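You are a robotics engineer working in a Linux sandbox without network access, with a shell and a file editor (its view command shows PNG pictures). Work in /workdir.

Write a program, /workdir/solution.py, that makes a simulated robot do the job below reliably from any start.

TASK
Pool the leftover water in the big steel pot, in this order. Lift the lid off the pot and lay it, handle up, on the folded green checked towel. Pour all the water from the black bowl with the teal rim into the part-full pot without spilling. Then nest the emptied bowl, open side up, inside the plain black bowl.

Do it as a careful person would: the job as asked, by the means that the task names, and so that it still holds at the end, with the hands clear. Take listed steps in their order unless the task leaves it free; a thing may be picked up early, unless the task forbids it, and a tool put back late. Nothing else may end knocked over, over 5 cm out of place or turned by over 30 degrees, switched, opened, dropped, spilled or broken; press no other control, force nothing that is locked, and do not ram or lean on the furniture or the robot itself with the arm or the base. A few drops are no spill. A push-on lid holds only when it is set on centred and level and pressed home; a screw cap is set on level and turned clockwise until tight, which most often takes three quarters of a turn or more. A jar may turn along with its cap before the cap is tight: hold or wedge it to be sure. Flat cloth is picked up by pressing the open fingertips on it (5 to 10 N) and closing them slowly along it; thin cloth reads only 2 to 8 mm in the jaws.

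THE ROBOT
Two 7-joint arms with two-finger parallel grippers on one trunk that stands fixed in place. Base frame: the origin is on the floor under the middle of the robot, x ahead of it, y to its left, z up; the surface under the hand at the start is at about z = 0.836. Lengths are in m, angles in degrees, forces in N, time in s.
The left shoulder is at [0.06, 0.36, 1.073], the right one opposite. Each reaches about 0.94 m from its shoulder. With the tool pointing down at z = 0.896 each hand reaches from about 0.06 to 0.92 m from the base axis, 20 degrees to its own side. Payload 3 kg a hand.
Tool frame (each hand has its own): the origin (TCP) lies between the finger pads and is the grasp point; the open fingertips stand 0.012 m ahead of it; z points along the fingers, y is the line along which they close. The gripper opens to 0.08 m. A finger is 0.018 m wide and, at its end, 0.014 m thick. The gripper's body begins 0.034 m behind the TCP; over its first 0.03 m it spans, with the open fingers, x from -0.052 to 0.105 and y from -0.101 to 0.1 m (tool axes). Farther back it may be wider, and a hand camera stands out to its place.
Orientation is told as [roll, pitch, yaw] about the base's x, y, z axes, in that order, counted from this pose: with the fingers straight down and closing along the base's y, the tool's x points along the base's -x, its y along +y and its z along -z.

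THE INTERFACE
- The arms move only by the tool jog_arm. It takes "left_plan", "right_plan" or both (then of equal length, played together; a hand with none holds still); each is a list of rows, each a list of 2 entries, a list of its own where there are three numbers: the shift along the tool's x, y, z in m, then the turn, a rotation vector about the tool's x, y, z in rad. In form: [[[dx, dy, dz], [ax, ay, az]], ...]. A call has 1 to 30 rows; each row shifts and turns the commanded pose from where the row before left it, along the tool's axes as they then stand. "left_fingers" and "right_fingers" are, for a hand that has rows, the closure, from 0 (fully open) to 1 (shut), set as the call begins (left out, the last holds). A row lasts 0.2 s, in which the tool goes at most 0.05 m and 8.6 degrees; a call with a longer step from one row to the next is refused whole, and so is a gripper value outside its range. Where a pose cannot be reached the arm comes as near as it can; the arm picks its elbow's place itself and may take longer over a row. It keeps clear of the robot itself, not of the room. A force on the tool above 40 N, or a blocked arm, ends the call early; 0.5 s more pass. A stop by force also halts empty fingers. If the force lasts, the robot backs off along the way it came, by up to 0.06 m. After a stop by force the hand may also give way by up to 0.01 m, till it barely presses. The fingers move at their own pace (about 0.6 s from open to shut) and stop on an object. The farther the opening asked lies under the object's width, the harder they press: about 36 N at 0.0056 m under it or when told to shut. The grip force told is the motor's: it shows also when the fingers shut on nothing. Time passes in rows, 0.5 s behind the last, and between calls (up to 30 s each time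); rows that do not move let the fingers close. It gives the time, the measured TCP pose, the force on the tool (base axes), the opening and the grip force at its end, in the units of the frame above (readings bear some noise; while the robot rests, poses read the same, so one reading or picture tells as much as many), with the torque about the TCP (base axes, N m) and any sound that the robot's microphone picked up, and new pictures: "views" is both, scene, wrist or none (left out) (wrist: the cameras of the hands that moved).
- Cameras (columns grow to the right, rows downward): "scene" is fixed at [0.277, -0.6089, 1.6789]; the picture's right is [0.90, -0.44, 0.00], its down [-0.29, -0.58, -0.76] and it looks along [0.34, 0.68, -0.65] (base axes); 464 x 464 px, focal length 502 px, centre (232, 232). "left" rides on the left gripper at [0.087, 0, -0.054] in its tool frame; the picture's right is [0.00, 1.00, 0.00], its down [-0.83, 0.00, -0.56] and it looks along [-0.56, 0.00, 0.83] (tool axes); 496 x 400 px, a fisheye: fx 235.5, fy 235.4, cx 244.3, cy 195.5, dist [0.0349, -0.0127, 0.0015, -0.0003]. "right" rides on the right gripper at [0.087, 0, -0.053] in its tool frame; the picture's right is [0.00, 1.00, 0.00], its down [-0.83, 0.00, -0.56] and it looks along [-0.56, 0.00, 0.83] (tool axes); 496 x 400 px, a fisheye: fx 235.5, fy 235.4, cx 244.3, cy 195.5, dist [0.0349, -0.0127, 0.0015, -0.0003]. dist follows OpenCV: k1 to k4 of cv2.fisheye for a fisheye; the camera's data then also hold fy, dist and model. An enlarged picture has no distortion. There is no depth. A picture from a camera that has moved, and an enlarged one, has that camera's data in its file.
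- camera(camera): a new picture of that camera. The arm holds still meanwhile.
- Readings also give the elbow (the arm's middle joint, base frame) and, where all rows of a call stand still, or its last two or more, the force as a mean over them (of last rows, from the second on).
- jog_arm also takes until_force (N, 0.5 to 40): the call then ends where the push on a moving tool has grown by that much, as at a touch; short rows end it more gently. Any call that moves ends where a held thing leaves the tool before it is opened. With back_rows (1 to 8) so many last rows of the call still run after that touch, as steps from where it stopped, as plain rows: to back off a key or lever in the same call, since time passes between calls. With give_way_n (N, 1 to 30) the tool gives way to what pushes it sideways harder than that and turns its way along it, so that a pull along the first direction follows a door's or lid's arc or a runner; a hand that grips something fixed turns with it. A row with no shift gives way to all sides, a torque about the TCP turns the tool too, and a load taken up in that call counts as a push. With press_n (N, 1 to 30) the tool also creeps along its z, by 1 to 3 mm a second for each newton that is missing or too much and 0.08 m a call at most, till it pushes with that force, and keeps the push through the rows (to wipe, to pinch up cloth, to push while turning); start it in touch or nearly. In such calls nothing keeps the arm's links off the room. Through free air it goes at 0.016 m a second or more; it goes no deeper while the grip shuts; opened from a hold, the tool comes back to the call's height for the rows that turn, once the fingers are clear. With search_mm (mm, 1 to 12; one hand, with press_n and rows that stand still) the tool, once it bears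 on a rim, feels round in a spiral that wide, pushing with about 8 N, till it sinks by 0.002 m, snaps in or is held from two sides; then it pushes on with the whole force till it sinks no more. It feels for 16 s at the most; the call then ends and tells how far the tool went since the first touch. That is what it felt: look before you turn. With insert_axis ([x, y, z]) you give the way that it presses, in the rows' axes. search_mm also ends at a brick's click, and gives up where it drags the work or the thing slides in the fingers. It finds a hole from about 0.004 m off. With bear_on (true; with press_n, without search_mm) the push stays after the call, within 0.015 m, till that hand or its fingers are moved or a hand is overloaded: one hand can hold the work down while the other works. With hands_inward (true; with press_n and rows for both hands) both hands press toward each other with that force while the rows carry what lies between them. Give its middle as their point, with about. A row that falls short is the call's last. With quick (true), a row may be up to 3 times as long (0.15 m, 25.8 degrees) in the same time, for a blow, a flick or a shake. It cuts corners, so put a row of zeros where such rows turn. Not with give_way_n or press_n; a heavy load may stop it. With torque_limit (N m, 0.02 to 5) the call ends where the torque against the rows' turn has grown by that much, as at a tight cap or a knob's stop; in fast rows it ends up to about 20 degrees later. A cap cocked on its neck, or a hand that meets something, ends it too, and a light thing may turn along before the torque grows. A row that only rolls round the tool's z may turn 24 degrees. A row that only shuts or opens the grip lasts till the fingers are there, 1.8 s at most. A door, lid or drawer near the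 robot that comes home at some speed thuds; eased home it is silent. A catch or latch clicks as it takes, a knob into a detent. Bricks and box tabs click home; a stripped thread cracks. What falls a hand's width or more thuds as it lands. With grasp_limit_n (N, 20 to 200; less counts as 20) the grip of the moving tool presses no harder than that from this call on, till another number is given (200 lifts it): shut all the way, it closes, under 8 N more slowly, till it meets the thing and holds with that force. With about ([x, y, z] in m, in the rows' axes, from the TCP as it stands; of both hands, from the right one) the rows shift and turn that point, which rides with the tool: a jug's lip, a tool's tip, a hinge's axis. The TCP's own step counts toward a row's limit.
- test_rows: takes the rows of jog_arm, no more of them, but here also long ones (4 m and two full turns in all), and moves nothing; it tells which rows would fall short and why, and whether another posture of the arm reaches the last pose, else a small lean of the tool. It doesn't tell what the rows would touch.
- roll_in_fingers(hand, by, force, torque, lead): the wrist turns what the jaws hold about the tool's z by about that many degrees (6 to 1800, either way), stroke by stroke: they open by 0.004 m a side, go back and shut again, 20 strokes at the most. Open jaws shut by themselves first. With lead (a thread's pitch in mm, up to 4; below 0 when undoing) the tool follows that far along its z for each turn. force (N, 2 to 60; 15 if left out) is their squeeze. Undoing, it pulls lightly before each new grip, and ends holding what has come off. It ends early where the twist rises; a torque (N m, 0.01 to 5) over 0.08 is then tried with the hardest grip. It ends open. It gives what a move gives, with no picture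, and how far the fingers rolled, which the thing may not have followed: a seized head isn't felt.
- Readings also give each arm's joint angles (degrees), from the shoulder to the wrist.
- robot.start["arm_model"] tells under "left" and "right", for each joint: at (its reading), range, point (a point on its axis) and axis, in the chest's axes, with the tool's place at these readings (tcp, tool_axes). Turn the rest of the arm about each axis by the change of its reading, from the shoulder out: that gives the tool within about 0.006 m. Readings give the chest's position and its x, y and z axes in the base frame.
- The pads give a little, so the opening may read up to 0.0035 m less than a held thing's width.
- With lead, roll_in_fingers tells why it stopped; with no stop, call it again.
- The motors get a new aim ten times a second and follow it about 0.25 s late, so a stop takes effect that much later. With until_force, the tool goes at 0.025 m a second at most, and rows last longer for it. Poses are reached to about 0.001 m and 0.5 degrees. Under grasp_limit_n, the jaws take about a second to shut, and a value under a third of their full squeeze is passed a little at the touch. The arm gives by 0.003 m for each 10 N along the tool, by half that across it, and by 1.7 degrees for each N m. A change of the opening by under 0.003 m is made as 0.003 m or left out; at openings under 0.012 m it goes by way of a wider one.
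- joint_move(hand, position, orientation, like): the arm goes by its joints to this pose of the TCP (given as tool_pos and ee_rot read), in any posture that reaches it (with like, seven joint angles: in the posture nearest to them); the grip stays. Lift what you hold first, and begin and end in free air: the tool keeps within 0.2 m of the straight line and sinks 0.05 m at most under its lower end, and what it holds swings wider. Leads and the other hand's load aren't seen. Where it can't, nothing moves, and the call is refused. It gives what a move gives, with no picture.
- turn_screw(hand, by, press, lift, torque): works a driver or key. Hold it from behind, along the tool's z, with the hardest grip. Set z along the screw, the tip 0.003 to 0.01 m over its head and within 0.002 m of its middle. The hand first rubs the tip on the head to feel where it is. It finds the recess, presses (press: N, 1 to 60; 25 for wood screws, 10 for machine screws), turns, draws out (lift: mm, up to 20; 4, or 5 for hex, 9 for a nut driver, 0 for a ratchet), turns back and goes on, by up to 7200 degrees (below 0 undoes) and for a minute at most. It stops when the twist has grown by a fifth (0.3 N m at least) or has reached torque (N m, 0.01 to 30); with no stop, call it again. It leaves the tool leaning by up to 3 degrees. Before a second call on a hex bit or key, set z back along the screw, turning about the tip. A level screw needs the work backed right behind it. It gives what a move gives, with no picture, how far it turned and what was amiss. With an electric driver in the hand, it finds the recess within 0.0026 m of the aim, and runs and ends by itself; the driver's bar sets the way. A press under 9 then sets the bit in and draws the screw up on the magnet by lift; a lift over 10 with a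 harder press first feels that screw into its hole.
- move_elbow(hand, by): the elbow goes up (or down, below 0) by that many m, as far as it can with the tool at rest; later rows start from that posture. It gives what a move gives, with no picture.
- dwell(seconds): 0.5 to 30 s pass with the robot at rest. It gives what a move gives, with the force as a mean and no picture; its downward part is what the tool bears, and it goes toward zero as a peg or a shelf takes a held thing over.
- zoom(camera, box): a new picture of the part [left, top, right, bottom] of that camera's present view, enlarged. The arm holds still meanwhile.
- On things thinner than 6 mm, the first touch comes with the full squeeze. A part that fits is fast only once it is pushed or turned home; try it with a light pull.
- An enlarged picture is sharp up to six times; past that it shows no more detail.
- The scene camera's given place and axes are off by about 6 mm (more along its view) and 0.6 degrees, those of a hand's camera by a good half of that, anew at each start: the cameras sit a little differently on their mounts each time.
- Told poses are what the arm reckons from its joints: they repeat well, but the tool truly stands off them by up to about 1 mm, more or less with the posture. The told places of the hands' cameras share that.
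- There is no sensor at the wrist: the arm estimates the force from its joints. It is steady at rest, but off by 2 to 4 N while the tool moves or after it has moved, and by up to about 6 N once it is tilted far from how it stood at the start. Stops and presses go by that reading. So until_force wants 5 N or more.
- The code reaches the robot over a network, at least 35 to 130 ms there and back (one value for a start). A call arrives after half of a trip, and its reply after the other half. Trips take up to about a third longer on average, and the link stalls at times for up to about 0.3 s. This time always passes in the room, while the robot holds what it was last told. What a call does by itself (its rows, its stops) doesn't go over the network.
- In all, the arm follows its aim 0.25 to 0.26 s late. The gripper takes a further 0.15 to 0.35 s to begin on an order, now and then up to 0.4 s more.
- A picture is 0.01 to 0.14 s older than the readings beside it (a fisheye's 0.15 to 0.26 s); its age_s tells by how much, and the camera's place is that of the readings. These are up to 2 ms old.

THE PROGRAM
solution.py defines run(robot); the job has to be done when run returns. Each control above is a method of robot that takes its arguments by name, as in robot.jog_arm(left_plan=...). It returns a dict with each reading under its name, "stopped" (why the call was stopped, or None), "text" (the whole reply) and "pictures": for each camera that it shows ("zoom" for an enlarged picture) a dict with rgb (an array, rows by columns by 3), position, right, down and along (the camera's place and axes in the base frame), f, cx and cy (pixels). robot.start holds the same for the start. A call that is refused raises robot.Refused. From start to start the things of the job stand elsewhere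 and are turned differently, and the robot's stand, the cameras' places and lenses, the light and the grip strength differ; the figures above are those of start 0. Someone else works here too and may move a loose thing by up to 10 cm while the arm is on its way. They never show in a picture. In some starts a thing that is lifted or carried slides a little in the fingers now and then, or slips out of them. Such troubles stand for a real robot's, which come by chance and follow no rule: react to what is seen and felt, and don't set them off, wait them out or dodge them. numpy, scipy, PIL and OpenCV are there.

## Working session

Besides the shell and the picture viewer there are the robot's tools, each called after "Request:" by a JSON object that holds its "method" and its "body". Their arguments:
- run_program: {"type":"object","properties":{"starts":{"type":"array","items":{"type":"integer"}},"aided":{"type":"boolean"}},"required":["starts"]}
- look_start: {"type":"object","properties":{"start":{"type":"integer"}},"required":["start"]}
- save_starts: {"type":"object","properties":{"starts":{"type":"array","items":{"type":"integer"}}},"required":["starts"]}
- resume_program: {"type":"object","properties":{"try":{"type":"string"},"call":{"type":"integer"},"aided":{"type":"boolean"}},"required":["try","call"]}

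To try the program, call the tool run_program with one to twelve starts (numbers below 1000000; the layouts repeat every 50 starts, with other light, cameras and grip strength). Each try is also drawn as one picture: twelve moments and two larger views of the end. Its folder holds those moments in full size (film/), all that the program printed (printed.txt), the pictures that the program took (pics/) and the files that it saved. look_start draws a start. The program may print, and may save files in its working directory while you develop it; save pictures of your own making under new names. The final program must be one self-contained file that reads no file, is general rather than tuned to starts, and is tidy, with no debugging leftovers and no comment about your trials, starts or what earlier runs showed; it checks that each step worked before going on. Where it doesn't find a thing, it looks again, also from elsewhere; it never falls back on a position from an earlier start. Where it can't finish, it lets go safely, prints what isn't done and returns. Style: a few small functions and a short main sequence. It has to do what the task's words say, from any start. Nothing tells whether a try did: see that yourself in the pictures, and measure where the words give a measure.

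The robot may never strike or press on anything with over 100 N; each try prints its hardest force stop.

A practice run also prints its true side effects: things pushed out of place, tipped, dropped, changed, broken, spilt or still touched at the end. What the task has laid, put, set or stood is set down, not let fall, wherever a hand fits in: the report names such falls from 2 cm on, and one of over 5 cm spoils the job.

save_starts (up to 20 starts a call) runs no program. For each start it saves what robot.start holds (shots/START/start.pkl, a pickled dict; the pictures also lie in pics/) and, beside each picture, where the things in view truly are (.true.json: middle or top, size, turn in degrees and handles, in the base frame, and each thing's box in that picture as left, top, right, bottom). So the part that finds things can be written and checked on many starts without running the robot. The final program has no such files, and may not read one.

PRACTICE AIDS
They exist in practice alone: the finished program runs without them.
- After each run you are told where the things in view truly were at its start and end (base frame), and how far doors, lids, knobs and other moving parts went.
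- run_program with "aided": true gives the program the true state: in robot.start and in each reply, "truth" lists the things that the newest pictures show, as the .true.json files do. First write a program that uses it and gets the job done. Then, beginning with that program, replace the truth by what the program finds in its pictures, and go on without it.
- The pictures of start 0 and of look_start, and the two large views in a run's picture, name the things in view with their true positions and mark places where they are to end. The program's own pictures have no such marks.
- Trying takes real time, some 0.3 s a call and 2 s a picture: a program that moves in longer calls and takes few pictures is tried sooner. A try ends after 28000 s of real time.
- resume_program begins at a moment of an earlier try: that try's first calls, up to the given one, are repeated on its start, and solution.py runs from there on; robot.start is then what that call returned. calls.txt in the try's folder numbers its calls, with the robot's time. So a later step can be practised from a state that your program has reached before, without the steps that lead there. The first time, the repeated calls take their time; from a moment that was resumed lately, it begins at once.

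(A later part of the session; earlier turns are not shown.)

```bash
cd /workdir && cat src/3_arm.py src/4_find.py
```

```text
# ---------------------------------------------------------------- arms

# Balls (x, y, z, radius) that cover the fingers, the hand, its camera and the wrist, in the tool's frame.
HAND_BALLS = np.array(
    [(x, y, z, 0.012) for x in (-0.022, 0.022) for y in (-0.09, -0.045, 0, 0.045, 0.09) for z in (-0.045, -0.09)]
    + [(0, -0.027, 0, 0.008), (0, 0.027, 0, 0.008), (0.09, 0, -0.06, 0.028), (-0.03, 0, -0.07, 0.03)]
    + [(0, 0, -0.14, 0.055), (0, 0, -0.2, 0.06), (0, 0, -0.25, 0.06)])


class Arm:
    """One arm: its readings, the pose it was last told, and its kinematics for planning."""

    def __init__(self, cell, side):
        self.cell, self.side = cell, side
        model, chest = cell.readings["arm_model"][side], cell.readings["chest position"]
        self.at, self.range, self.axes = (np.array(model[name]) for name in ("at", "range", "axis"))
        self.points, self.tcp = np.add(model["point"], chest), np.add(model["tcp"], chest)
        self.tool_axes = np.array(model["tool_axes"]).T
        self.shoulder = self.points[0]
        self.outward = np.sign(self.shoulder[1])
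        self.aim = self.tool()

    def reading(self, name):
        return np.array(self.cell.readings[f"{self.side}_{name}"])

    def tool(self):
        turn = Rotation.from_euler("xyz", self.reading("ee_rot"), degrees=True)
        return rigid(self.reading("tool_pos"), turn.as_rotvec()) @ FREE

    def where(self, grip=FREE):
        return as_key(self.aim @ np.linalg.inv(grip))

    def is_at(self, pose):
        shift, turn = difference(pose, self.tool())
        return np.linalg.norm(shift) < 0.008 and np.linalg.norm(turn) < 0.06

    def grips(self):
        return 0.0012 < self.reading("width") < 0.012 and self.reading("grip_force") > 5

    def reckon(self, rows, trust):
        """Carries the told pose on by the rows, then draws it toward the measured one."""
        for shift, turn in rows:
            self.aim = self.aim @ rigid(shift, turn)
        trust = trust if self.is_at(self.aim) else 1
        self.aim = self.aim @ rigid(*trust * np.array(difference(self.aim, self.tool())))

    def chain(self, joints):
        """Joint axes, joint places and tool poses for many sets of joint angles."""
        turn, shift = np.tile(np.eye(3), (len(joints), 1, 1)), np.zeros((len(joints), 3))
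        axes, points = [], []
        for axis, point, angle in zip(self.axes, self.points, (joints - self.at).T):
            axes.append(turn @ axis)
            points.append(turn @ point + shift)
            turn = turn @ Rotation.from_rotvec(np.outer(angle, axis), degrees=True).as_matrix()
            shift = points[-1] - turn @ point
        tools = np.tile(np.eye(4), (len(joints), 1, 1))
        tools[:, :3, :3], tools[:, :3, 3] = turn @ self.tool_axes, turn @ self.tcp + shift
        return np.stack(axes, 1), np.stack(points, 1), tools

    def solve(self, joints, goals, rounds):
        """Damped least-squares inverse kinematics; gives the joints and how far the tools stay off."""
        middle, half = self.range.mean(1), np.ptp(self.range, axis=1) / 2
        for _ in range(rounds):
            axes, points, tools = self.chain(joints)
            twist = Rotation.from_matrix(goals[:, :3, :3] @ tools[:, :3, :3].transpose(0, 2, 1)).as_rotvec()
            miss = np.hstack([goals[:, :3, 3] - tools[:, :3, 3], 0.3 * twist])
            jacobian = np.concatenate([np.cross(axes, tools[:, None, :3, 3] - points), 0.3 * axes], 2)
            ease = -0.15 * ((joints - middle) / half) ** 5 - 0.15 * np.radians(joints) * [0, 0, 1, 0, 0, 0, 0]
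            rest = miss - np.einsum("nj,njk->nk", ease, jacobian)
            pull = np.linalg.solve(jacobian.transpose(0, 2, 1) @ jacobian + 2e-4 * np.eye(6), rest[..., None])
            step = np.degrees(ease + (jacobian @ pull)[..., 0])
            step *= 20 / np.maximum(np.abs(step).max(1, keepdims=True), 20)
            joints = np.clip(joints + step, *self.range.T)
        return joints, np.linalg.norm(miss, axis=1)

    def natural(self, tools):
        """The joints, elbow up, for tools that point roughly down."""
        swing = bearing(tools[:, :3, 3] - self.shoulder)
        joints = np.tile([0.0, 0, 0, 110, 0, 70, 0], (len(tools), 1))
        joints[:, 0] = -self.outward * swing
        middle = self.range[6].mean()
        joints[:, 6] = middle + wrap(self.outward * (bearing(-tools[:, :3, 0]) - swing) - middle)
        return self.solve(joints, tools, 20)[0]

    def follow(self, tools, from_here):
        """For ways (n, steps, 4, 4): the joints along them, and ratings of their margins (1 is ample)."""
        joints = np.tile(self.reading("joint angles"), (len(tools), 1)) if from_here else self.natural(tools[:, 0])
        course, ratings = [], []
        for goals in tools.transpose(1, 0, 2, 3):
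            joints, miss = self.solve(joints, goals, 6)
            margin = np.minimum(joints - self.range[:, 0], self.range[:, 1] - joints).min(1)
            stretch, fold = joints[:, 3] - 30, joints[:, 5]
            ratings.append(np.min([margin / 20, stretch / 20, fold / 20, 2.5 - miss / 0.002], axis=0))
            course.append(joints)
        return np.stack(course, 1), np.stack(ratings, 1)

    def balls(self, joints):
        """Centres and radii of balls that cover the hand, wrist, forearm and elbow."""
        _, points, tools = self.chain(joints)
        hand = np.einsum("nij,bj->nbi", tools[:, :3, :3], HAND_BALLS[:, :3]) + tools[:, None, :3, 3]
        share = np.linspace(0, 1, 5)[:, None]
        forearm = points[:, None, 3] * share + points[:, None, 5] * (1 - share)
        return np.concatenate([hand, forearm], 1), np.r_[HAND_BALLS[:, 3], 0.09, 0.085, 0.07, 0.07, 0.08]


class Cell:
    """The robot, and what is known of the things round it."""

    SHAPES = {"pot": [(POT_EARS_R, POT_TOP)], "teal bowl": [(BOWL_R, RIM)], "black bowl": [(BOWL_R, RIM)],
              "lid": [(LID_R, TOWEL_TOP + 0.012), (0.05, TOWEL_TOP + 0.034)]}     # upright cylinders: radius, top

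    def __init__(self, robot):
        self.robot, self.readings = robot, dict(robot.start)
        self.arms = [Arm(self, "left"), Arm(self, "right")]
        self.places = {}                  # the lid has a place of its own once it is off the pot
        self.wall = None                  # its normal and offset
        self.handle = 0                   # bearing of the lid's handle
        self.hold, self.rest = {}, None   # what grips the thing in hand, and a key where that can be put down

    def call(self, name, **arguments):
        reply = getattr(self.robot, name)(**arguments)
        self.readings.update(reply)
        return reply

    def other(self, arm):
        return self.arms[arm is self.arms[0]]

    def arm_for(self, name):
        return min(self.arms, key=lambda arm: apart(arm.shoulder, self.places[name]))

    def room(self, centres, radii, skip):
        """The least gap between balls and the table, the wall, the trunk and the things not skipped."""
        posts = [(self.places[name], *shape) for name, shapes in self.SHAPES.items() for shape in shapes
                 if name in self.places and name not in skip]
        posts += [(arm.shoulder, 0.11, arm.shoulder[2]) for arm in self.arms] + [(np.array([-0.16, 0]), 0.04, 2)]
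        gaps = [centres[..., 2] - TABLE] + ([self.wall[1] - centres[..., :2] @ self.wall[0]] if self.wall else [])
        for place, radius, top in posts:
            out, over = apart(centres, place) - radius, centres[..., 2] - top
            gaps.append(np.hypot(np.maximum(out, 0), np.maximum(over, 0)) + np.minimum(np.maximum(out, over), 0))
        return (np.min(gaps, axis=0) - radii).min(-1)


def rate(hold, ways, skip=(), from_here=False):
    """Rates ways (n, steps, 6) by joint margins and room (1 is ample, under 0 will not do); of good ways,
    those that take less turning of the joints to get to rate a little higher."""
    ways = np.array(ways)
    ratings, bodies, turning = [], [], 0
    for arm, grip in hold.items():
        course, margins = arm.follow(matrix(ways) @ grip, from_here)
        centres, radii = arm.balls(course.reshape(-1, 7))
        ratings += [margins.ravel(), arm.cell.room(centres, radii, skip) / 0.02]
        bodies.append(centres)
        turning += np.linalg.norm(course[:, 0] - arm.reading("joint angles"), axis=1) / len(hold)
    if from_here:
        idle = arm.cell.other(arm)
        bodies.append(idle.balls(idle.reading("joint angles")[None])[0])
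    for one, two in itertools.permutations(bodies, 2):
        gaps = np.linalg.norm(one[:, radii > 0.04, None] - two[:, None], axis=-1) - radii[radii > 0.04, None] - radii
        ratings.append(gaps.min((1, 2)) / 0.02 - 1)
    ratings = np.clip(np.min(ratings, axis=0), -10, 2).reshape(len(ways), -1)
    return np.minimum(ratings.min(1), 0.9) + 0.1 * ratings.mean(1) - 0.05 - turning / 1500


def best(hold, ways, skip=(), cost=0, from_here=False):
    merits = rate(hold, ways, skip, from_here) - cost
    return merits.max(), ways[np.argmax(merits)]


# ---------------------------------------------------------------- moving

def jog(arms, rows, closure=None, **options):
    """Plays one list of rows for each arm; gives why the call stopped, or None."""
    for arm, plan in zip(arms, rows):
        options[f"{arm.side}_plan"] = np.asarray(plan).tolist()
        if closure is not None:
            options[f"{arm.side}_fingers"] = closure
    reply = arms[0].cell.call("jog_arm", **options)
    cut_short = reply["stopped"] or "out of reach" in reply["text"]
    for arm, plan in zip(arms, rows):
        arm.reckon(plan, 1 if cut_short else 0.25 if len(arms) == 1 and closure is None else 0)
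    return reply["stopped"]


def set_jaws(arms, width):
    jog(list(arms), np.zeros((len(arms), 1, 2, 3)), 1 - width / 0.08)


def glide(tracks, speed=0.2, spin=35.0, **options):
    """Moves tools along tracks {arm: poses} in smooth strokes of that top pace; gives why it stopped, or None."""
    steps = [np.linalg.norm(difference(poses[:-1], poses[1:]), axis=-1) for poses in tracks.values()]
    times = np.max([np.maximum(length / speed, np.degrees(angle) / spin) for length, angle in steps], axis=0)
    clock = np.r_[0, np.cumsum(times + 1e-9)]
    strokes = int(np.ceil(clock[-1] / 3.95))
    share = np.linspace(0, 1, max(2, int(np.ceil(7.5 * clock[-1] / strokes))) + 1)
    for stroke in range(strokes):
        moments = np.minimum((stroke + share ** 2 * (3 - 2 * share)) / strokes, 1) * clock[-1]
        rows = []
        for poses in tracks.values():
            turns = Slerp(clock, Rotation.from_matrix(poses[:, :3, :3]))(moments)
            places = np.stack([np.interp(moments, clock, column) for column in poses[:, :3, 3].T], 1)
            back = turns[:-1].inv()
            rows.append(np.stack([back.apply(np.diff(places, axis=0)), (back * turns[1:]).as_rotvec()], 1))
        stopped = jog(list(tracks), rows, **options)
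        if stopped:
            return stopped
    return None


def move(hold, keys, **options):
    """Moves a hold through the keys, making up once for any shortfall; a touch that was asked for ends it."""
    for way in (keys, keys[-1:]):
        tracks = {}
        for arm, grip in hold.items():
            corners = [arm.where(grip), *way]
            tracks[arm] = matrix(np.vstack([between(a, b, 12) for a, b in zip(corners, corners[1:])])) @ grip
        stopped = glide(tracks, **options)
        if not all(arm.grips() for arm in hold if arm in arm.cell.hold):
            raise Failed("what was held has left the fingers")
        if stopped and "until_force" not in options:
            raise Failed(stopped)
        if stopped or all(arm.is_at(poses[-1]) for arm, poses in tracks.items()):
            return
    raise Failed("an arm did not get where it was sent")


def travel(hold, goal, **options):
    """Takes one hand to a key through free air, by the best of a few detours and either way round."""
    (arm, grip), = hold.items()
    start, ways, costs = arm.where(grip), [], []
    for turns, late, up, draw in itertools.product((-360, 0, 360), (0, 0.5), (0, 0.1), (0, 0.25)):
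        end = key(goal, goal[2], start[3] + wrap(goal[3] - start[3]) + turns, goal[4:])
        middle = end + (0.5 - late) * (start - end)
        middle[:2] += draw * (arm.shoulder - middle[:3])[:2]
        middle[2] = (start[2] + end[2]) / 2 + up
        ways.append(np.vstack([np.linspace(start, middle, 9)[1:], np.linspace(middle, end, 9)[1:]]))
        costs.append(abs(end[3] - start[3]) / 900 + 0.4 * late + 2 * up + draw)
    move(hold, best(hold, ways, cost=np.array(costs), from_here=True)[1], **options)


def park(arm):
    """Takes an empty hand out of the way."""
    travel({arm: FREE}, key(arm.shoulder[:2] + 0.36 * heading(30 * arm.outward), 1.25, 0))


# ---------------------------------------------------------------- finding

# For each thing: how a view is scored for it, at what height, and the least scores that count near its last
# place and anywhere.
LOOKS = {"pot": (score_pot, POT_RIM, 0.23, 0.4), "lid": (score_lid, TOWEL_TOP, 0.25, 0.45),
         "towel": (score_towel, TOWEL_TOP, 0.07, 0.5), "teal bowl": (score_teal, RIM, 0.2, 0.3),
         "black bowl": (score_black, RIM, 0.27, 0.4)}
STANDPOINTS = np.array([(0.42, 0.4), (0.42, 0.05), (0.42, -0.25), (0.62, 0.25), (0.42, 0.62)])


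def look(arm):
    return View(arm.cell.call("camera", camera=arm.side)["pictures"][arm.side])


def look_from(hold, place, z):
    """Takes a hand's camera to a place, from whichever side suits the arm, and looks."""
    (arm, _), = hold.items()
    travel(hold, best(hold, [[key(place, z, yaw)] for yaw in YAWS], from_here=True)[1][0])
    return look(arm)


def notice(cell, name, views, anywhere=False):
    """Looks for a thing round its last place, or anywhere; notes it and tells whether it showed."""
    score, z, least, sure = LOOKS[name]
    near, reach, least = (np.array([0.8, 0.1]), 0.62, sure) if anywhere else (cell.places[name], 0.13, least)
    merit, place, view = max(((*locate(score, view, near, reach, z), view) for view in views), key=lambda fit: fit[0])
    if merit >= least:
        cell.places[name] = place
        if name == ("lid" if "lid" in cell.places else "pot"):
            cell.handle = handle_yaw(view, place, z)
    return merit >= least


def find(cell, name, view):
    """Finds a thing again in a view, and gives how far it is from its last place."""
    last = cell.places[name]
    if not notice(cell, name, [view]):
        raise Failed(f"the {name} is not to be seen where it was")
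    return apart(cell.places[name], last)


def survey(cell):
    """Looks over the table from one standpoint after another until every thing in sight has been found."""
    left, right = cell.arms
    views = [look(left), look(right)]
    park(right)
    views.append(look_from({left: LOOKOUT}, STANDPOINTS[0], TABLE))
    cell.places.pop("lid", None)
    missing = set(LOOKS)
    for place in STANDPOINTS[1:]:
        views.append(look_from({left: LOOKOUT}, place, TABLE))
        missing = {name for name in missing if not notice(cell, name, views, anywhere=True)}
        if missing in ({"lid"}, {"towel"}, set()):     # the lid may be on the pot, or on the towel
            break
    if missing - {"lid"} - set(cell.places):
        raise Failed(f"not found: {', '.join(missing - {'lid'})}")
    if cell.wall is None:
        _, angle, offset = max(wall_line(view, cell.places["pot"], np.arange(-75, 76)) for view in views)
        cell.wall = (heading(angle), offset)
```

```bash
cd /workdir && cat src/5_plan.py src/6_steps.py
```

```text
# ---------------------------------------------------------------- planning

def column(xy, first, last, yaw):
    return np.linspace(key(xy, first, yaw), key(xy, last, yaw), 4)


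def clearance(cell, places, skip):
    """How far places are from the wall and from the outlines of all things but one."""
    gaps = [apart(places, cell.places[name]) - shapes[0][0] for name, shapes in cell.SHAPES.items()
            if name in cell.places and name != skip]
    return np.min([cell.wall[1] - places @ cell.wall[0], *gaps], axis=0)


def lid_spot(cell):
    """The place nearest the towel's middle where the lid, which is wider, touches nothing else."""
    spots = cell.places["towel"] + grid(0.06).reshape(-1, 2)
    lacking = np.maximum(LID_R + 0.012 - clearance(cell, spots, "lid"), 0)
    return spots[np.argmin(apart(spots, cell.places["towel"]) + 10 * lacking)]


def plan_lid(cell, name):
    """The hold for the lid, the key to take it at and the key to lay it at."""
    place = cell.places[name]
    z = POT_RIM if name == "pot" else TOWEL_TOP if apart(place, cell.places["towel"]) < 0.2 else TABLE
    takes = [column(place, z, HIGH + 0.06, cell.handle + flip) for flip in (0, 180)]
    lays = [column(lid_spot(cell), TOWEL_TOP, HIGH + 0.06, yaw) for yaw in YAWS]
    plans = []
    for arm, tilt in itertools.product(cell.arms, [(0, 0), (0, 15), (0, -15), (0, -30), (15, 0), (-15, 0)]):
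        hold = {arm: lid_grip(tilt)}
        (taken, take), (laid, lay) = best(hold, takes, [name]), best(hold, lays, ["lid"])
        plans.append((min(taken, laid) - np.hypot(*tilt) / 40, hold, take[0], lay[0]))
    return max(plans, key=lambda plan: plan[0])[1:]


def pour_ways(pot):
    """Ways that tip the bowl about its lip, which stays over the pot's middle and sinks toward it."""
    return np.array([[key(pot - heading(yaw + side) * BOWL_R * heading(tilt)[0],
                          BOWL_HIGH - 0.045 * min(tilt / 60, 1) + BOWL_R * heading(tilt)[1],
                          yaw, tilt * heading(side + 90)) for tilt in np.linspace(0, 90, 7)]
                     for yaw in YAWS for side in range(90, 271, 30)])


def rate_pours(hold, pours):
    """As rate, preferring to pour straight away from the hand."""
    return rate(hold, pours) - 0.1 * np.abs(pours[:, -1, 4]) / 90


def shortlist(merits, ways):
    """The indices of the eight best ways, no two of which begin at the same yaw."""
    order = np.argsort(-merits)
    return order[np.sort(np.unique(ways[order, 0, 3], return_index=True)[1])[:8]]


def plan_carry(cell, main):
    """The two hands' hold, and their way from the bowl's place, or a roomier one nearby, to over the pot."""
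    pours = pour_ways(cell.places["pot"])
    lifts = np.array([column(spot, RIM, BOWL_HIGH, yaw) for spot in open_spots(cell) for yaw in YAWS])
    shifts = apart(lifts[:, 0], cell.places["teal bowl"])
    plans = []
    for flip, other_flip in itertools.product((-90, 90), repeat=2):
        pouring, helping = {main: astride(DEEP, flip)}, {cell.other(main): astride(ACROSS, other_flip)}
        hold, poured = pouring | helping, rate_pours(pouring, pours)
        ends = np.minimum(rate(hold, pours[:, :1]), rate(backed(helping, 0.08), pours[:, :1]))
        ends = np.minimum(ends, poured.max()) - 0.3 * (poured < 0.5)
        starts = np.minimum(rate(hold, lifts, ["teal bowl"]), rate(backed(hold), lifts[:, :1], ["teal bowl"]))
        starts -= shifts + 0.25 * (shifts > 0)
        pairs = list(itertools.product(shortlist(starts, lifts), shortlist(ends, pours)))
        ways = [np.vstack([lifts[a], between(lifts[a, -1], pours[b, 0], 6)[1:]]) for a, b in pairs]
        for (a, b), way, merit in zip(pairs, ways, rate(hold, ways, ["teal bowl"])):
            extra = 0.15 * (starts[a] + ends[b]) - abs(way[-1, 3] - way[0, 3]) / 2000
            plans.append((min(merit, starts[a], ends[b]) + extra, hold, way))
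    return max(plans, key=lambda plan: plan[0])


def open_spots(cell):
    """Places within the things' span, and so on the table, to which the teal bowl can be slid straight."""
    teal, axes = cell.places["teal bowl"], np.array([cell.wall[0], heading(bearing(cell.wall[0]) + 90)])
    span = (np.array(list(cell.places.values())) - teal) @ axes.T
    shifts = np.array(list(itertools.product(np.arange(-2, 4), np.arange(-7, 8)))) * 0.04
    shifts = shifts[((shifts >= span.min(0)) & (shifts <= span.max(0))).all(1)] @ axes
    gaps = clearance(cell, teal + np.linspace(0, 1, 6)[:, None, None] * shifts, "teal bowl") - BOWL_R
    return teal + shifts[(gaps >= np.minimum(gaps[0], 0.02) - 0.005).all(0)]


def plan_nest(cell, hold):
    """The yaw at which to bring the bowl down into the black one, the hand rather on the robot's side."""
    (arm, _), = hold.items()
    black = cell.places["black bowl"]
    ways = [np.linspace(key(black, RIM + 0.02, yaw, NEST_TILT), key(black, BOWL_HIGH, yaw), 4) for yaw in YAWS]
    beyond = np.maximum(heading(YAWS - bearing(black - arm.shoulder[:2]))[0], 0)
    return best(hold, ways, ["black bowl"], 0.2 * beyond)[1][0, 3]


# ---------------------------------------------------------------- handling

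def shut(arm, grip):
    set_jaws([arm], 0)
    if not arm.grips():
        raise Failed("the fingers shut on nothing")
    arm.cell.hold[arm] = grip


def close_on(hold, pose):
    """Moves the open fingers round a thing at that key and grips it."""
    (arm, grip), = hold.items()
    move(backed(hold), [pose], speed=0.12)
    move(hold, [pose], speed=0.04, until_force=9)
    if not arm.is_at(matrix(pose) @ grip):
        raise Failed("the fingers met something on their way")
    shut(arm, grip)


def sight(hold, name, pose):
    """Looks at the thing that is about to be taken at that key, and gives the key where it is."""
    (arm, _), = hold.items()
    if find(arm.cell, name, look(arm)) > 0.03:
        raise Failed(f"the {name} has been moved")
    turn = 0 if name == "teal bowl" else wrap(2 * (arm.cell.handle - pose[3])) / 2
    return key(arm.cell.places[name], pose[2], pose[3] + turn, pose[4:])


def take(cell, hold, name, pose):
    """Comes down on a thing that is expected at that key, looking twice on the way, and grips it."""
    set_jaws(hold, 0.04)
    travel(backed(hold), key(pose, HIGH, pose[3]))
    pose = sight(hold, name, pose)
    move(backed(hold), [pose], speed=0.12)
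    cell.rest = sight(hold, name, pose)
    close_on(hold, cell.rest)
    if name != "pot":
        del cell.places[name]


def gauge(cell, view):
    """Gives the key of the bowl in the hand, having corrected the grip if enough of the rim shows to tell it."""
    (arm, grip), = cell.hold.items()
    pose, shown = rim_pose(view, arm.where(grip))
    if shown > 0.4:
        cell.hold[arm] = np.linalg.inv(matrix(pose)) @ arm.tool()
    return arm.where(cell.hold[arm])


def lower(hold, pose):
    """Brings what is held down to that key, or until it is borne."""
    move(hold, [raised(pose, 0.025)], speed=0.12)
    move(hold, [raised(pose, -0.005)], speed=0.02, until_force=6)


def release(hold, width, by=0.06):
    """Opens the jaws and draws the fingers straight back."""
    set_jaws(hold, width)
    for arm, grip in list(hold.items()):
        del arm.cell.hold[arm]
        move(backed({arm: grip}, by), [arm.where(grip)], speed=0.05)


def rise(arm):
    """Takes an empty hand straight up until it is higher than the pot."""
    here = arm.where()
    if here[2] < HIGH:
        move({arm: FREE}, [key(here, HIGH + 0.03, here[3], here[4:])])


def clear_hands(cell):
    """Puts down what is still held where it can rest, and parks both hands."""
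    hold = cell.hold = {arm: grip for arm, grip in cell.hold.items() if arm.grips()}
    if hold:
        arm, grip = next(iter(hold.items()))
        here = arm.where(grip)
        if apart(here, cell.rest) > 0.02:
            top = max(here[2], HIGH + cell.rest[2] - TABLE)
            move(hold, [key(here, top, here[3]), key(cell.rest, top, cell.rest[3])], speed=0.07, spin=15)
        lower(hold, cell.rest)
        release(hold, 0.03)
    for arm in cell.arms:
        rise(arm)
        park(arm)


# ---------------------------------------------------------------- the job

def lay_lid(cell):
    """Takes the lid from the pot, or from where it has come to lie, and lays it on the towel."""
    name = "lid" if "lid" in cell.places else "pot"
    hold, taken, laid = plan_lid(cell, name)
    (arm, _), = hold.items()
    park(cell.other(arm))
    take(cell, hold, name, taken)
    move(hold, [key(cell.rest, HIGH, cell.rest[3])], speed=0.05)
    travel(hold, key(laid, HIGH, laid[3]), speed=0.14)
    cell.rest = laid
    lower(hold, laid)
    release(hold, 0.04)
    cell.places["lid"] = laid[:2]
    rise(arm)
    view = look(arm)
    find(cell, "lid", view)
    notice(cell, "towel", [view])
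    if apart(cell.places["lid"], lid_spot(cell)) > 0.03:
        raise Failed("the lid does not lie amid the towel")


def take_in_both_hands(cell, main):
    """Grips the teal bowl, first sliding it to where both hands have room if need be; gives the way to the pot."""
    teal, helper = cell.places["teal bowl"], cell.other(main)
    _, both, way = plan_carry(cell, main)
    hold, helping = {main: both[main]}, {helper: both[helper]}
    slides = [np.vstack([column(teal, HIGH, RIM, yaw), between(key(teal, RIM, yaw), way[0], 6)]) for yaw in YAWS]
    start = best(hold, slides, ["teal bowl"], np.abs(wrap(YAWS - way[0, 3])) / 200)[1][3]
    park(helper)
    take(cell, hold, "teal bowl", start)
    if apart(start, way[0]) > 0.01 or start[3] != way[0, 3]:
        move(hold, [raised(cell.rest, 0.003), raised(way[0], 0.003), way[0]], speed=0.06, spin=20)
        cell.rest = way[0]
    set_jaws(helping, 0.04)
    travel(backed(helping), raised(cell.rest, 0.04))
    close_on(helping, cell.rest)
    return way


def pour_water(cell):
    """Carries the teal bowl level in both hands to over the pot, where one hand empties it."""
    main = cell.arm_for("black bowl")
    helper = cell.other(main)
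    way = take_in_both_hands(cell, main)
    move(cell.hold, [key(cell.rest, BOWL_HIGH, cell.rest[3])], speed=0.06)
    move(cell.hold, [way[-1]], speed=0.07, spin=15)
    release({helper: cell.hold[helper]}, 0.03, 0.08)
    if not notice(cell, "pot", [look(helper)]):
        find(cell, "pot", look_from({helper: WATCH}, cell.places["pot"], POT_RIM))
    park(helper)
    gauge(cell, look(main))
    pours = pour_ways(cell.places["pot"])
    pour = pours[np.argmax(rate_pours(cell.hold, pours) - apart(pours[:, 0], way[-1]))]
    travel(cell.hold, pour[0], speed=0.05, spin=15)
    move(cell.hold, pour[1:], spin=24)
    cell.call("dwell", seconds=2)
    move(cell.hold, pour[-2::-1])
    if np.hypot(*gauge(cell, look(main))[4:]) > 15:
        raise Failed("the bowl has turned in the fingers and may not be empty")


def take_emptied(cell, arm):
    """Takes the teal bowl up from the table in one hand."""
    lifts = [column(cell.places["teal bowl"], RIM, BOWL_HIGH, yaw) for yaw in YAWS]
    holds = [{arm: astride(DEEP, flip)} for flip in (-90, 90)]
    _, lift, hold = max(((*best(hold, lifts, ["teal bowl"]), hold) for hold in holds), key=lambda plan: plan[0])
    take(cell, hold, "teal bowl", lift[0])
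    move(hold, [key(cell.rest, BOWL_HIGH, cell.rest[3])], speed=0.06)


def hover_over_black(cell, arm):
    """Brings the held bowl to just over the black one, looking from high and from low; gives its yaw."""
    for _ in range(3):
        yaw = plan_nest(cell, cell.hold)
        travel(cell.hold, key(cell.places["black bowl"], BOWL_HIGH, yaw))
        find(cell, "black bowl", look(arm))
        black = cell.places["black bowl"]
        move(cell.hold, [key(black, BOWL_HIGH, yaw), key(black, RIM + 0.11, yaw)], speed=0.12)
        view = look(arm)
        gauge(cell, view)
        view.colours[:] = view.colours.mean(-1, keepdims=True)     # so that the teal rim in front does not count
        if notice(cell, "black bowl", [view]) and apart(cell.places["black bowl"], black) < 0.02:
            break
    cell.places["black bowl"] = black
    return yaw


def set_in(cell, arm):
    """Sets the held bowl into the black one on a slant, the outer finger being in the way, then takes it
    by its very rim and seats it level."""
    yaw = hover_over_black(cell, arm)
    black, hold = cell.places["black bowl"], dict(cell.hold)
    cell.rest = key(black - 0.003 * heading(yaw), RIM + 0.024, yaw, NEST_TILT)
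    lower(hold, cell.rest)
    release(hold, 0.012, 0.01)
    shut(arm, rigid([0, 0, 0.016]) @ hold[arm])
    slanted = gauge(cell, look(arm))
    move(cell.hold, [raised(slanted, 0.01), key(black, RIM + 0.028, yaw)], speed=0.03)
    move(cell.hold, [key(black, RIM + 0.008, yaw)], speed=0.015, until_force=6)
    release(cell.hold, 0.012)
    rise(arm)


def nest_bowl(cell):
    """Nests the teal bowl in the black one, and sees from above that it sits there level."""
    arm = cell.arm_for("black bowl")
    if not cell.hold and apart(cell.places["teal bowl"], cell.places["black bowl"]) > BOWL_R:
        take_emptied(cell, arm)
    if cell.hold:
        set_in(cell, arm)
    nested = key(cell.places["black bowl"], RIM + 0.01, 0)
    pose, shown = rim_pose(look_from({arm: WATCH}, nested, RIM), nested)
    if shown < 0.6 or apart(pose, nested) > 0.025 or np.hypot(*pose[4:]) > 12:
        raise Failed("the bowl does not sit level in the black one")


def persist(cell, step):
    """Does a step; if it fails, frees the hands, looks round afresh and tries again."""
    for _ in range(5):
        try:
            return step(cell)
        except Failed as trouble:
            print(f"{step.__name__}: {trouble}; trying again")
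            clear_hands(cell)
            survey(cell)
    return step(cell)


def run(robot):
    cell = Cell(robot)
    steps = [lay_lid, pour_water, nest_bowl]
    try:
        survey(cell)
        while steps:
            persist(cell, steps[0])
            del steps[0]
    except (Failed, robot.Refused) as trouble:
        print(f"Not done: {', '.join(step.__name__ for step in steps)} ({trouble})")
    try:
        clear_hands(cell)
    except (Failed, robot.Refused) as trouble:
        print(f"The hands are not parked ({trouble})")
```

```bash
cd /workdir && cat src/hooks.py src/faults.py mk.sh sm.sh dev/sub.py dev/mont.py; ls runs | tail -20
```

```text
# ================= dev hooks
import time as _time
_t0 = _time.time()
def log(*a):
    with open('log.txt', 'a') as f: f.write(' '.join(str(x) for x in a) + '\n')
np.set_printoptions(precision=3, suppress=True, linewidth=200)
TRUE = {}
def _absorb(truth):
    bowls = []
    for o in truth or []:
        n = o['name']
        if n == 'black bowl': TRUE['blacktop'] = np.array(o['top'])
    for o in truth or []:
        n = o['name']
        if 'centre' not in o: continue
        if n == 'pot lid': TRUE['lid'] = o
        elif n == 'stock pot': TRUE['pot'] = o
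        elif n == 'folded tea towel': TRUE['towel'] = o
        elif n == 'plastic bowl':
            isb = 'blacktop' in TRUE and np.linalg.norm(np.array(o['centre'][:2]) - TRUE['blacktop'][:2]) < 0.02 and o['centre'][2] < 0.8735
            TRUE['black bowl' if isb else 'teal bowl'] = o
def _txt(n):
    o = TRUE.get(n)
    return f"{n.split()[0]} {o['centre']} t{o['tilt']}" if o else ''
_call = Cell.call
def call(self, name, **a):
    r = _call(self, name, **a); self.n = getattr(self, 'n', 0) + 1
    if self.n == 1: _absorb(self.robot.start.get('truth'))
    _absorb(r.get('truth'))
    notes = [l[:150] for l in r['text'].split('\n') if 'sound' in l or 'short' in l]
    if (r['stopped'] and 'as much as was asked' not in r['stopped']) or notes: log('   !', self.n, name, (r['stopped'] or '')[:150], notes)
    return r
Cell.call = call
def _state(arm):
    r = arm.cell.readings; h = arm.side
    return f"{h[0]} p{np.array(r[h+'_tool_pos'])} F{r[h+'_force']} w{r[h+'_width']} q{np.round(r[h+'_joint angles']).astype(int).tolist()}"
_locate = locate
_fits = []
def locate(*a, **k):
    r = _locate(*a, **k); _fits.append(r); return r
_notice = notice
def notice(cell, name, views, *a, **k):
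    del _fits[:]; ok = _notice(cell, name, views, *a, **k)
    o = TRUE.get('lid' if name == 'pot' and 'lid' not in cell.places else name)
    b = max(_fits, key=lambda f: f[0]); e = np.round(1000 * (b[1] - o['centre'][:2])) if o else ''
    log('  see', cell.n, name, bool(ok), np.round([f[0] for f in _fits], 2), b[1], 'err', e, 'handle %.0f/%s' % (cell.handle, o and o['yaw']) if name in ('pot', 'lid') else '')
    return ok
_rim = rim_pose
def rim_pose(view, guess):
    r = _rim(view, guess); log('  rim', r[0], '%.2f' % r[1], 'off', (r[0] - guess) * [1000, 1000, 1000, 0, 1, 1] // 1, _txt('teal bowl'), _txt('black bowl')); return r
def _wrap(name, show):
    f = globals()[name]
    def g(*a, **k):
        t = _time.time()
        try: r = f(*a, **k)
        except Failed as e:
            log('FAILED in', name, e); raise
        show(r, _time.time() - t, *a, **k); return r
    g.__name__ = name; globals()[name] = g
def _hs(tag):
    def show(r, t, hold, *a, **k):
        for arm in hold: log(tag, arm.cell.n, _state(arm))
    return show
for _n in ('close_on', 'lower', 'release'): _wrap(_n, _hs(_n))
_wrap('plan_lid', lambda r, t, *a: log('plan_lid', [x.side for x in r[0]], as_key(list(r[0].values())[0] @ FREE)[4:], r[1], r[2], '%.1fs' % t))
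_wrap('plan_carry', lambda r, t, *a: log('plan_carry %.2f' % r[0], [round(g[1, 0]) for g in r[1].values()], r[2][0], r[2][-1], '%.1fs' % t))
_wrap('plan_nest', lambda r, t, *a: log('plan_nest', r))
_wrap('survey', lambda r, t, cell: log('survey', cell.n, 'wall %.0f %.3f' % (bearing(cell.wall[0]), cell.wall[1] - cell.wall[0] @ cell.places['pot']), '%.0fs' % t))
for _n in ('lay_lid', 'pour_water', 'nest_bowl'):
    _wrap(_n, lambda r, t, cell, n=_n: log('DONE', n, cell.n, 'clock', cell.readings['clock'], '%.0fs' % t, *map(_txt, ('lid', 'towel', 'teal bowl', 'black bowl'))))
_best = best
def best(hold, ways, skip=(), cost=0, from_here=False):
    r = _best(hold, ways, skip, cost, from_here)
    if from_here and len(r[1]) > 1 and r[0] < 0.3: log('  poor travel %.2f' % r[0], r[1][0], r[1][len(r[1]) // 2], r[1][-1])
    return r
_rng = np.random.default_rng()
_done = set()
def once(n):
    if n in _done: return False
    _done.add(n); return True
_ll = lay_lid
def lay_lid(cell):
    if once('towel'):
        d = 0.085 * heading(_rng.choice([90, -90, 120, -120])); cell.places['towel'] = cell.places['towel'] + d; log('FAULT towel', d)
    r = _ll(cell)
    d = 0.08 * heading(_rng.uniform(120, 240)); cell.shift = d
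    return r
_pc = plan_carry
def plan_carry(cell, main):
    if once('pot'): cell.places['pot'] = cell.places['pot'] + 0.06 * heading(_rng.choice([90, -90, 180])); log('FAULT pot', cell.places['pot'])
    return _pc(cell, main)
_hb = hover_over_black
def hover_over_black(cell, arm):
    if once('fail'): raise Failed('injected')
    if once('black'):
        d = 0.1 * heading(_rng.uniform(-100, 100)); cell.places['black bowl'] = cell.places['black bowl'] + d; log('FAULT black', d)
    return _hb(cell, arm)
cd /workdir; cat src/[1-6]_*.py > solution.py; cp solution.py clean.py
[ "$1" = dev ] && cat src/hooks.py $2 >> solution.py
python3 -m py_compile solution.py && wc -l solution.py
# summary of a run: bash sm.sh 024
for d in $(ls -d /workdir/runs/$1_start* | sort -V); do echo "== ${d##*/}"; grep -E "${2:-FAILED|!|poor|plan_carry|DONE nest}" $d/log.txt | cut -c1-${3:-200}; done
def sub(p,a,b):
    p=p if p.startswith('/') else '/workdir/src/'+p
    s=open(p).read(); assert s.count(a)==1,(p,s.count(a),a); open(p,'w').write(s.replace(a,b))
def cut(p,a,b,new):
    p=p if p.startswith('/') else '/workdir/src/'+p
    s=open(p).read(); i=s.index(a); j=s.index(b,i) if b else len(s); open(p,'w').write(s[:i]+new+s[j:])
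import sys,numpy as np,cv2
from PIL import Image
def mont(files,out,cols=3,size=None,labels=None):
    ims=[np.array(Image.open(f).convert('RGB')) if isinstance(f,str) else f.copy() for f in files]
    if size: ims=[cv2.resize(i,(size,int(size*i.shape[0]/i.shape[1])),interpolation=cv2.INTER_AREA) for i in ims]
    H=max(i.shape[0] for i in ims);W=max(i.shape[1] for i in ims)
    o=[]
    for k,i in enumerate(ims):
        c=np.zeros((H,W,3),np.uint8);c[:i.shape[0],:i.shape[1]]=i
        l=labels[k] if labels else (files[k].split('/')[-1][:-4] if isinstance(files[k],str) else str(k))
        cv2.putText(c,l,(3,14),0,0.45,(255,255,0),1);o.append(c)
    while len(o)%cols:o.append(o[0]*0)
    Image.fromarray(np.vstack([np.hstack(o[i:i+cols]) for i in range(0,len(o),cols)])).save(out)
if __name__=='__main__':
    mont(sys.argv[3:],'/workdir/dev/t.png',int(sys.argv[1]),int(sys.argv[2]) or None)
027_start22
027_start23
027_start26
027_start28
027_start5
028_start22
029_start22
029_start29
029_start30
029_start31
029_start32
029_start34
029_start35
029_start37
029_start38
029_start39
030_start5
030_start65
030_start73
030_start84
```

```bash
cd /workdir && for d in runs/029_* runs/027_*; do echo "$d: $(grep -E 'see [0-9]+ pot' $d/log.txt | awk '{printf "%s | ", $0}' | sed 's/  see//g; s/pot True//g; s/handle//g' | cut -c1-330)"; done
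```

```text
runs/029_start22:  7  [0.28 0.78 0.21 0.42] [ 0.553 -0.214] err [-9.  4.]  49/-130.0 |  11  [0.64] [ 0.555 -0.218] err [-7. -0.]  48/-130.0 |  13  [0.4] [ 0.555 -0.219] err [-7. -1.]  48/-130.0 |  44  [0.58] [ 0.568 -0.224] err [ 6. -6.]  75/-82.0 | 
runs/029_start29:  7  [0.57 0.78 0.37 0.46] [ 0.568 -0.068] err [6. 0.]  49/-130.0 |  11  [0.75] [ 0.562 -0.069] err [ 0. -1.]  45/-130.0 |  13  [0.43] [ 0.561 -0.07 ] err [-1. -2.]  49/-130.0 |  45  [0.7] [ 0.558 -0.066] err [-4.  2.]  -18/-82.0 | 
runs/029_start30:  7  [0.55 0.77 0.31 0.32] [ 0.609 -0.114] err [-3.  4.]  49/-130.0 |  11  [0.57] [ 0.61  -0.118] err [-2. -0.]  49/-130.0 |  13  [0.41] [ 0.609 -0.119] err [-3. -1.]  48/-130.0 |  45  [0.39] [ 0.615 -0.117] err [3. 1.]  17/-82.0 | 
runs/029_start31:  7  [0.45 0.75 0.33 0.5 ] [ 0.556 -0.117] err [-6.  1.]  50/-130.0 |  11  [0.66] [ 0.56  -0.119] err [-2. -1.]  48/-130.0 |  13  [0.41] [ 0.56  -0.119] err [-2. -1.]  46/-130.0 |  46  [0.56] [ 0.569 -0.124] err [ 7. -6.]  -3/-82.0 | 
runs/029_start32:  7  [0.26 0.7  0.28 0.38] [ 0.554 -0.113] err [-8.  5.]  48/-130.0 |  11  [0.64] [ 0.561 -0.111] err [-1.  7.]  45/-130.0 |  13  [0.41] [ 0.562 -0.11 ] err [-0.  8.]  49/-130.0 |  46  [0.61] [ 0.566 -0.126] err [ 4. -8.]  -20/-82.0 | 
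runs/029_start34:  7  [0.34 0.76 0.33 0.49] [ 0.554 -0.069] err [-8. -1.]  49/-130.0 |  11  [0.61] [ 0.564 -0.068] err [ 2. -0.]  50/-130.0 |  13  [0.43] [ 0.565 -0.068] err [3. 0.]  49/-130.0 |  44  [0.67] [ 0.565 -0.074] err [ 3. -6.]  -20/-82.0 | 
runs/029_start35:  7  [0.52 0.75 0.32 0.35] [ 0.602 -0.12 ] err [-10.  -2.]  50/-130.0 |  11  [0.62] [ 0.612 -0.118] err [-0.  0.]  50/-130.0 |  13  [0.42] [ 0.611 -0.12 ] err [-1. -2.]  44/-130.0 |  46  [0.54] [ 0.615 -0.124] err [ 3. -6.]  31/-82.0 | 
runs/029_start37:  7  [0.51 0.78 0.3  0.42] [ 0.553 -0.12 ] err [-9. -2.]  48/-130.0 |  11  [0.64] [ 0.561 -0.117] err [-1.  1.]  47/-130.0 |  13  [0.37] [ 0.561 -0.118] err [-1. -0.]  46/-130.0 |  44  [0.56] [ 0.567 -0.123] err [ 5. -5.]  -19/-82.0 | 
runs/029_start38:  7  [0.35 0.79 0.21 0.5 ] [ 0.557 -0.163] err [-5.  5.]  48/-130.0 |  11  [0.68] [ 0.557 -0.17 ] err [-5. -2.]  47/-130.0 |  13  [0.44] [ 0.558 -0.17 ] err [-4. -2.]  48/-130.0 |  46  [0.58] [ 0.56  -0.173] err [-2. -5.]  14/-82.0 | 
runs/029_start39:  7  [0.34 0.75 0.33 0.44] [ 0.555 -0.061] err [-7.  7.]  50/-130.0 |  11  [0.64] [ 0.559 -0.066] err [-3.  2.]  49/-130.0 |  13  [0.43] [ 0.558 -0.067] err [-4.  1.]  44/-130.0 |  45  [0.72] [ 0.56  -0.075] err [-2. -7.]  -19/-82.0 | 
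runs/027_start15:  7  [0.26 0.76 0.3  0.41] [ 0.558 -0.117] err [-4.  1.]  48/-130.0 |  11  [0.64] [ 0.562 -0.113] err [0. 5.]  48/-130.0 |  13  [0.42] [ 0.562 -0.113] err [0. 5.]  47/-130.0 |  45  [0.58] [ 0.566 -0.121] err [ 4. -3.]  -1/-82.0 | 
runs/027_start16:  7  [0.28 0.75 0.34 0.43] [ 0.553 -0.068] err [-9. -0.]  51/-130.0 |  11  [0.61] [ 0.564 -0.066] err [2. 2.]  52/-130.0 |  13  [0.42] [ 0.564 -0.067] err [2. 1.]  46/-130.0 |  45  [0.66] [ 0.565 -0.074] err [ 3. -6.]  -19/-82.0 | 
runs/027_start17:  7  [0.25 0.76 0.23 0.4 ] [ 0.609 -0.118] err [-3. -0.]  50/-130.0 |  11  [0.64] [ 0.612 -0.113] err [0. 5.]  48/-130.0 |  13  [0.37] [ 0.613 -0.113] err [1. 5.]  48/-130.0 |  45  [0.49] [ 0.613 -0.123] err [ 1. -5.]  -0/-82.0 | 
runs/027_start18:  7  [0.42 0.64 0.37 0.51] [ 0.556 -0.072] err [-6. -4.]  51/-130.0 |  11  [0.65] [ 0.559 -0.064] err [-3.  4.]  49/-130.0 |  13  [0.4] [ 0.56  -0.063] err [-2.  5.]  46/-130.0 |  45  [0.59] [ 0.568 -0.071] err [ 6. -3.]  -3/-82.0 | 
runs/027_start19:  7  [0.33 0.78 0.2  0.49] [ 0.56  -0.169] err [-2. -1.]  48/-130.0 |  11  [0.65] [ 0.562 -0.163] err [0. 5.]  46/-130.0 |  13  [0.41] [ 0.563 -0.163] err [1. 5.]  50/-130.0 |  45  [0.59] [ 0.565 -0.17 ] err [ 3. -2.]  15/-82.0 |  77  [0.18 0.67 0.2  0.27] [ 0.556 -0.181] err [ -49. -318.]  61/15.0 | 
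runs/027_start20:  7  [0.27 0.72 0.23 0.3 ] [ 0.56  -0.166] err [-2.  2.]  49/-130.0 |  11  [0.64] [ 0.564 -0.164] err [2. 4.]  47/-130.0 |  13  [0.38] [ 0.565 -0.163] err [3. 5.]  48/-130.0 |  45  [0.56] [ 0.563 -0.173] err [ 1. -5.]  -2/-82.0 | 
runs/027_start21:  7  [0.31 0.69 0.28 0.4 ] [ 0.563 -0.119] err [ 1. -1.]  50/-130.0 |  11  [0.64] [ 0.565 -0.117] err [3. 1.]  47/-130.0 |  13  [0.37] [ 0.566 -0.117] err [4. 1.]  47/-130.0 |  44  [0.56] [ 0.56 -0.12] err [-2. -2.]  -1/-82.0 | 
runs/027_start22:  7  [0.28 0.78 0.21 0.42] [ 0.553 -0.214] err [-9.  4.]  49/-130.0 |  11  [0.64] [ 0.555 -0.218] err [-7. -0.]  48/-130.0 |  13  [0.41] [ 0.555 -0.219] err [-7. -1.]  47/-130.0 |  26  [0.18 0.65 0.19 0.24] [ 0.549 -0.22 ] err [-12.  -3.]  50/-133.0 |  30  [0.68] [ 0.555 -0.219] err [-6. -2.]  47/-133.0 |  32  [0.39] [ 0.555 -0.2
runs/027_start23:  7  [0.24 0.76 0.3  0.42] [ 0.561 -0.117] err [-1.  1.]  49/-130.0 |  11  [0.65] [ 0.558 -0.119] err [-4. -1.]  48/-130.0 |  13  [0.43] [ 0.558 -0.119] err [-4. -1.]  47/-130.0 |  45  [0.57] [ 0.563 -0.117] err [1. 1.]  -0/-82.0 | 
runs/027_start26:  7  [0.61 0.78 0.28 0.42] [ 0.554 -0.113] err [-8.  5.]  50/-130.0 |  11  [0.65] [ 0.561 -0.117] err [-1.  1.]  51/-130.0 |  13  [0.43] [ 0.561 -0.117] err [-1.  1.]  46/-130.0 |  44  [0.5] [ 0.565 -0.123] err [ 3. -5.]  -18/-82.0 | 
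runs/027_start28:  7  [0.37 0.76 0.31 0.35] [ 0.604 -0.116] err [-8.  2.]  49/-130.0 |  11  [0.64] [ 0.614 -0.116] err [2. 2.]  49/-130.0 |  13  [0.42] [ 0.614 -0.115] err [2. 3.]  49/-130.0 |  46  [0.4] [ 0.615 -0.126] err [ 3. -8.]  17/-82.0 | 
runs/027_start5:  7  [0.55 0.82 0.19 0.44] [ 0.559 -0.228] err [ -3. -10.]  50/-130.0 |  11  [0.56] [ 0.565 -0.224] err [ 3. -6.]  49/-130.0 |  13  [0.45] [ 0.565 -0.224] err [ 3. -6.]  48/-130.0 |  45  [0.48] [ 0.566 -0.229] err [  4. -11.]  46/-82.0 | 
```

```bash
cd /workdir && cat runs/030_start73/log.txt | cut -c1-200 | head -80
```

```text
  see 7 black bowl True [0.48 0.29 0.85 0.17] [0.289 0.546] err [-3.  1.] 
  see 7 teal bowl True [0.58 0.86 0.88 0.84] [0.295 0.117] err [-5. -7.] 
  see 7 towel True [0.94 0.92 0.94 0.91] [0.564 0.446] err [-7. -2.] 
  see 7 lid False [0.21 0.2  0.22 0.23] [ 0.339 -0.08 ] err [-223.   38.] handle 0/-130.0
  see 7 pot True [0.25 0.75 0.28 0.41] [ 0.56  -0.119] err [-2. -1.] handle 50/-130.0
survey 7 wall 0 0.244 51s
FAULT towel [ 0.    -0.085]
plan_lid ['left'] [ 0. -0.] [  0.56   -0.119   1.009 230.274   0.      0.   ] [  0.564   0.361   0.853 -15.      0.      0.   ] 1.0s
  see 11 pot True [0.63] [ 0.562 -0.113] err [-0.  5.] handle 49/-130.0
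  see 13 pot True [0.41] [ 0.562 -0.114] err [0. 4.] handle 46/-130.0
close_on 16 l p[ 0.562 -0.114  1.035] F[2.0, -0.2, 1.1] w0.0062 q[19, 30, 31, 86, -16, 69, -82]
lower 20 l p[0.564 0.361 0.881] F[0.8, -0.1, -2.9] w0.0062 q[-8, 11, 8, 137, -3, 32, -13]
release 22 l p[0.564 0.36  0.941] F[0.7, 1.0, -0.9] w0.0403 q[-8, 4, 8, 135, -1, 41, -14]
  see 24 lid True [0.79] [0.565 0.366] err [-3.  8.] handle -19/-15.0
  see 24 towel True [0.15] [0.57  0.449] err [-1.  1.] 
FAILED in lay_lid the lid does not lie amid the towel
  see 33 black bowl True [0.84 0.18 0.85 0.18] [0.288 0.546] err [-4.  1.] 
  see 33 teal bowl True [0.62 0.1  0.88 0.84] [0.295 0.115] err [-5. -9.] 
  see 33 towel False [0.25 0.   0.19 0.  ] [0.562 0.446] err [-9. -2.] 
  see 33 lid True [0.59 0.19 0.77 0.49] [0.566 0.362] err [-2.  4.] handle -22/-15.0
  see 33 pot True [0.21 0.55 0.18 0.51] [ 0.558 -0.138] err [ -4. -20.] handle -22/-82.0
survey 33 wall 0 0.246 31s
plan_lid ['left'] [ 0. -0.] [  0.566   0.362   0.853 -22.263   0.      0.   ] [  0.57    0.449   0.853 -30.      0.      0.   ] 0.5s
  see 37 lid True [0.81] [0.564 0.365] err [-4.  7.] handle -19/-15.0
  see 39 lid True [0.31] [0.559 0.38 ] err [-9. 22.] handle -23/-15.0
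FAILED in close_on the fingers met something on their way
FAILED in lay_lid the fingers met something on their way
  see 51 black bowl True [0.85 0.18 0.85 0.17] [0.285 0.545] err [-7.  0.] 
  see 51 teal bowl True [0.64 0.1  0.86 0.84] [0.291 0.113] err [ -9. -11.] 
  see 51 towel False [0.25 0.   0.19 0.  ] [0.562 0.446] err [-9. -2.] 
  see 51 lid True [0.58 0.19 0.79 0.49] [0.561 0.36 ] err [-7.  2.] handle -22/-15.0
  see 51 pot True [0.21 0.55 0.18 0.52] [ 0.558 -0.138] err [ -4. -20.] handle -22/-82.0
survey 51 wall 0 0.246 29s
plan_lid ['left'] [ 0. -0.] [  0.561   0.36    0.853 -22.229   0.      0.   ] [  0.57    0.449   0.853 -30.      0.      0.   ] 0.5s
  see 55 lid True [0.8] [0.565 0.364] err [-3.  6.] handle -21/-15.0
  see 57 lid True [0.31] [0.559 0.381] err [-9. 23.] handle -24/-15.0
FAILED in close_on the fingers met something on their way
FAILED in lay_lid the fingers met something on their way
  see 69 black bowl True [0.85 0.18 0.85 0.17] [0.288 0.546] err [-4.  1.] 
  see 69 teal bowl True [0.63 0.09 0.88 0.82] [0.294 0.116] err [-6. -8.] 
  see 69 towel False [0.24 0.   0.19 0.  ] [0.562 0.446] err [-9. -2.] 
  see 69 lid True [0.59 0.19 0.77 0.49] [0.565 0.361] err [-3.  3.] handle -21/-15.0
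  see 69 pot True [0.2  0.55 0.18 0.51] [ 0.558 -0.138] err [ -4. -20.] handle -21/-82.0
survey 69 wall 0 0.246 36s
plan_lid ['left'] [ 0. -0.] [  0.565   0.361   0.853 -21.125   0.      0.   ] [  0.57    0.449   0.853 -30.      0.      0.   ] 0.8s
  see 73 lid True [0.81] [0.564 0.364] err [-4.  6.] handle -20/-15.0
  see 75 lid True [0.31] [0.559 0.381] err [-9. 23.] handle -24/-15.0
FAILED in close_on the fingers met something on their way
FAILED in lay_lid the fingers met something on their way
  see 87 black bowl True [0.84 0.18 0.85 0.17] [0.288 0.546] err [-4.  1.] 
  see 87 teal bowl True [0.61 0.1  0.87 0.84] [0.295 0.116] err [-5. -8.] 
  see 87 towel False [0.24 0.   0.2  0.  ] [0.562 0.446] err [-9. -2.] 
  see 87 lid True [0.58 0.19 0.78 0.49] [0.565 0.362] err [-3.  4.] handle -24/-15.0
  see 87 pot True [0.21 0.55 0.18 0.51] [ 0.558 -0.138] err [ -4. -20.] handle -24/-82.0
survey 87 wall 0 0.246 34s
plan_lid ['left'] [ 0. -0.] [  0.565   0.362   0.853 -23.737   0.      0.   ] [  0.57    0.449   0.853 -30.      0.      0.   ] 0.8s
  see 91 lid True [0.82] [0.566 0.364] err [-2.  6.] handle -19/-15.0
  see 93 lid True [0.32] [0.559 0.38 ] err [-9. 22.] handle -25/-15.0
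FAILED in close_on the fingers met something on their way
FAILED in lay_lid the fingers met something on their way
  see 105 black bowl True [0.85 0.18 0.85 0.16] [0.288 0.546] err [-4.  1.] 
  see 105 teal bowl True [0.6  0.1  0.88 0.83] [0.295 0.116] err [-5. -8.] 
  see 105 towel False [0.24 0.   0.19 0.  ] [0.562 0.446] err [-9. -2.] 
  see 105 lid True [0.58 0.19 0.77 0.49] [0.565 0.362] err [-3.  4.] handle -22/-15.0
  see 105 pot True [0.21 0.54 0.18 0.51] [ 0.558 -0.138] err [ -4. -20.] handle -22/-82.0
survey 105 wall 0 0.246 33s
plan_lid ['left'] [ 0. -0.] [  0.565   0.362   0.853 -21.745   0.      0.   ] [  0.57    0.449   0.853 -30.      0.      0.   ] 0.8s
  see 109 lid True [0.81] [0.564 0.365] err [-4.  7.] handle -19/-15.0
  see 111 lid True [0.31] [0.559 0.38 ] err [-9. 22.] handle -24/-15.0
FAILED in close_on the fingers met something on their way
FAILED in lay_lid the fingers met something on their way
```

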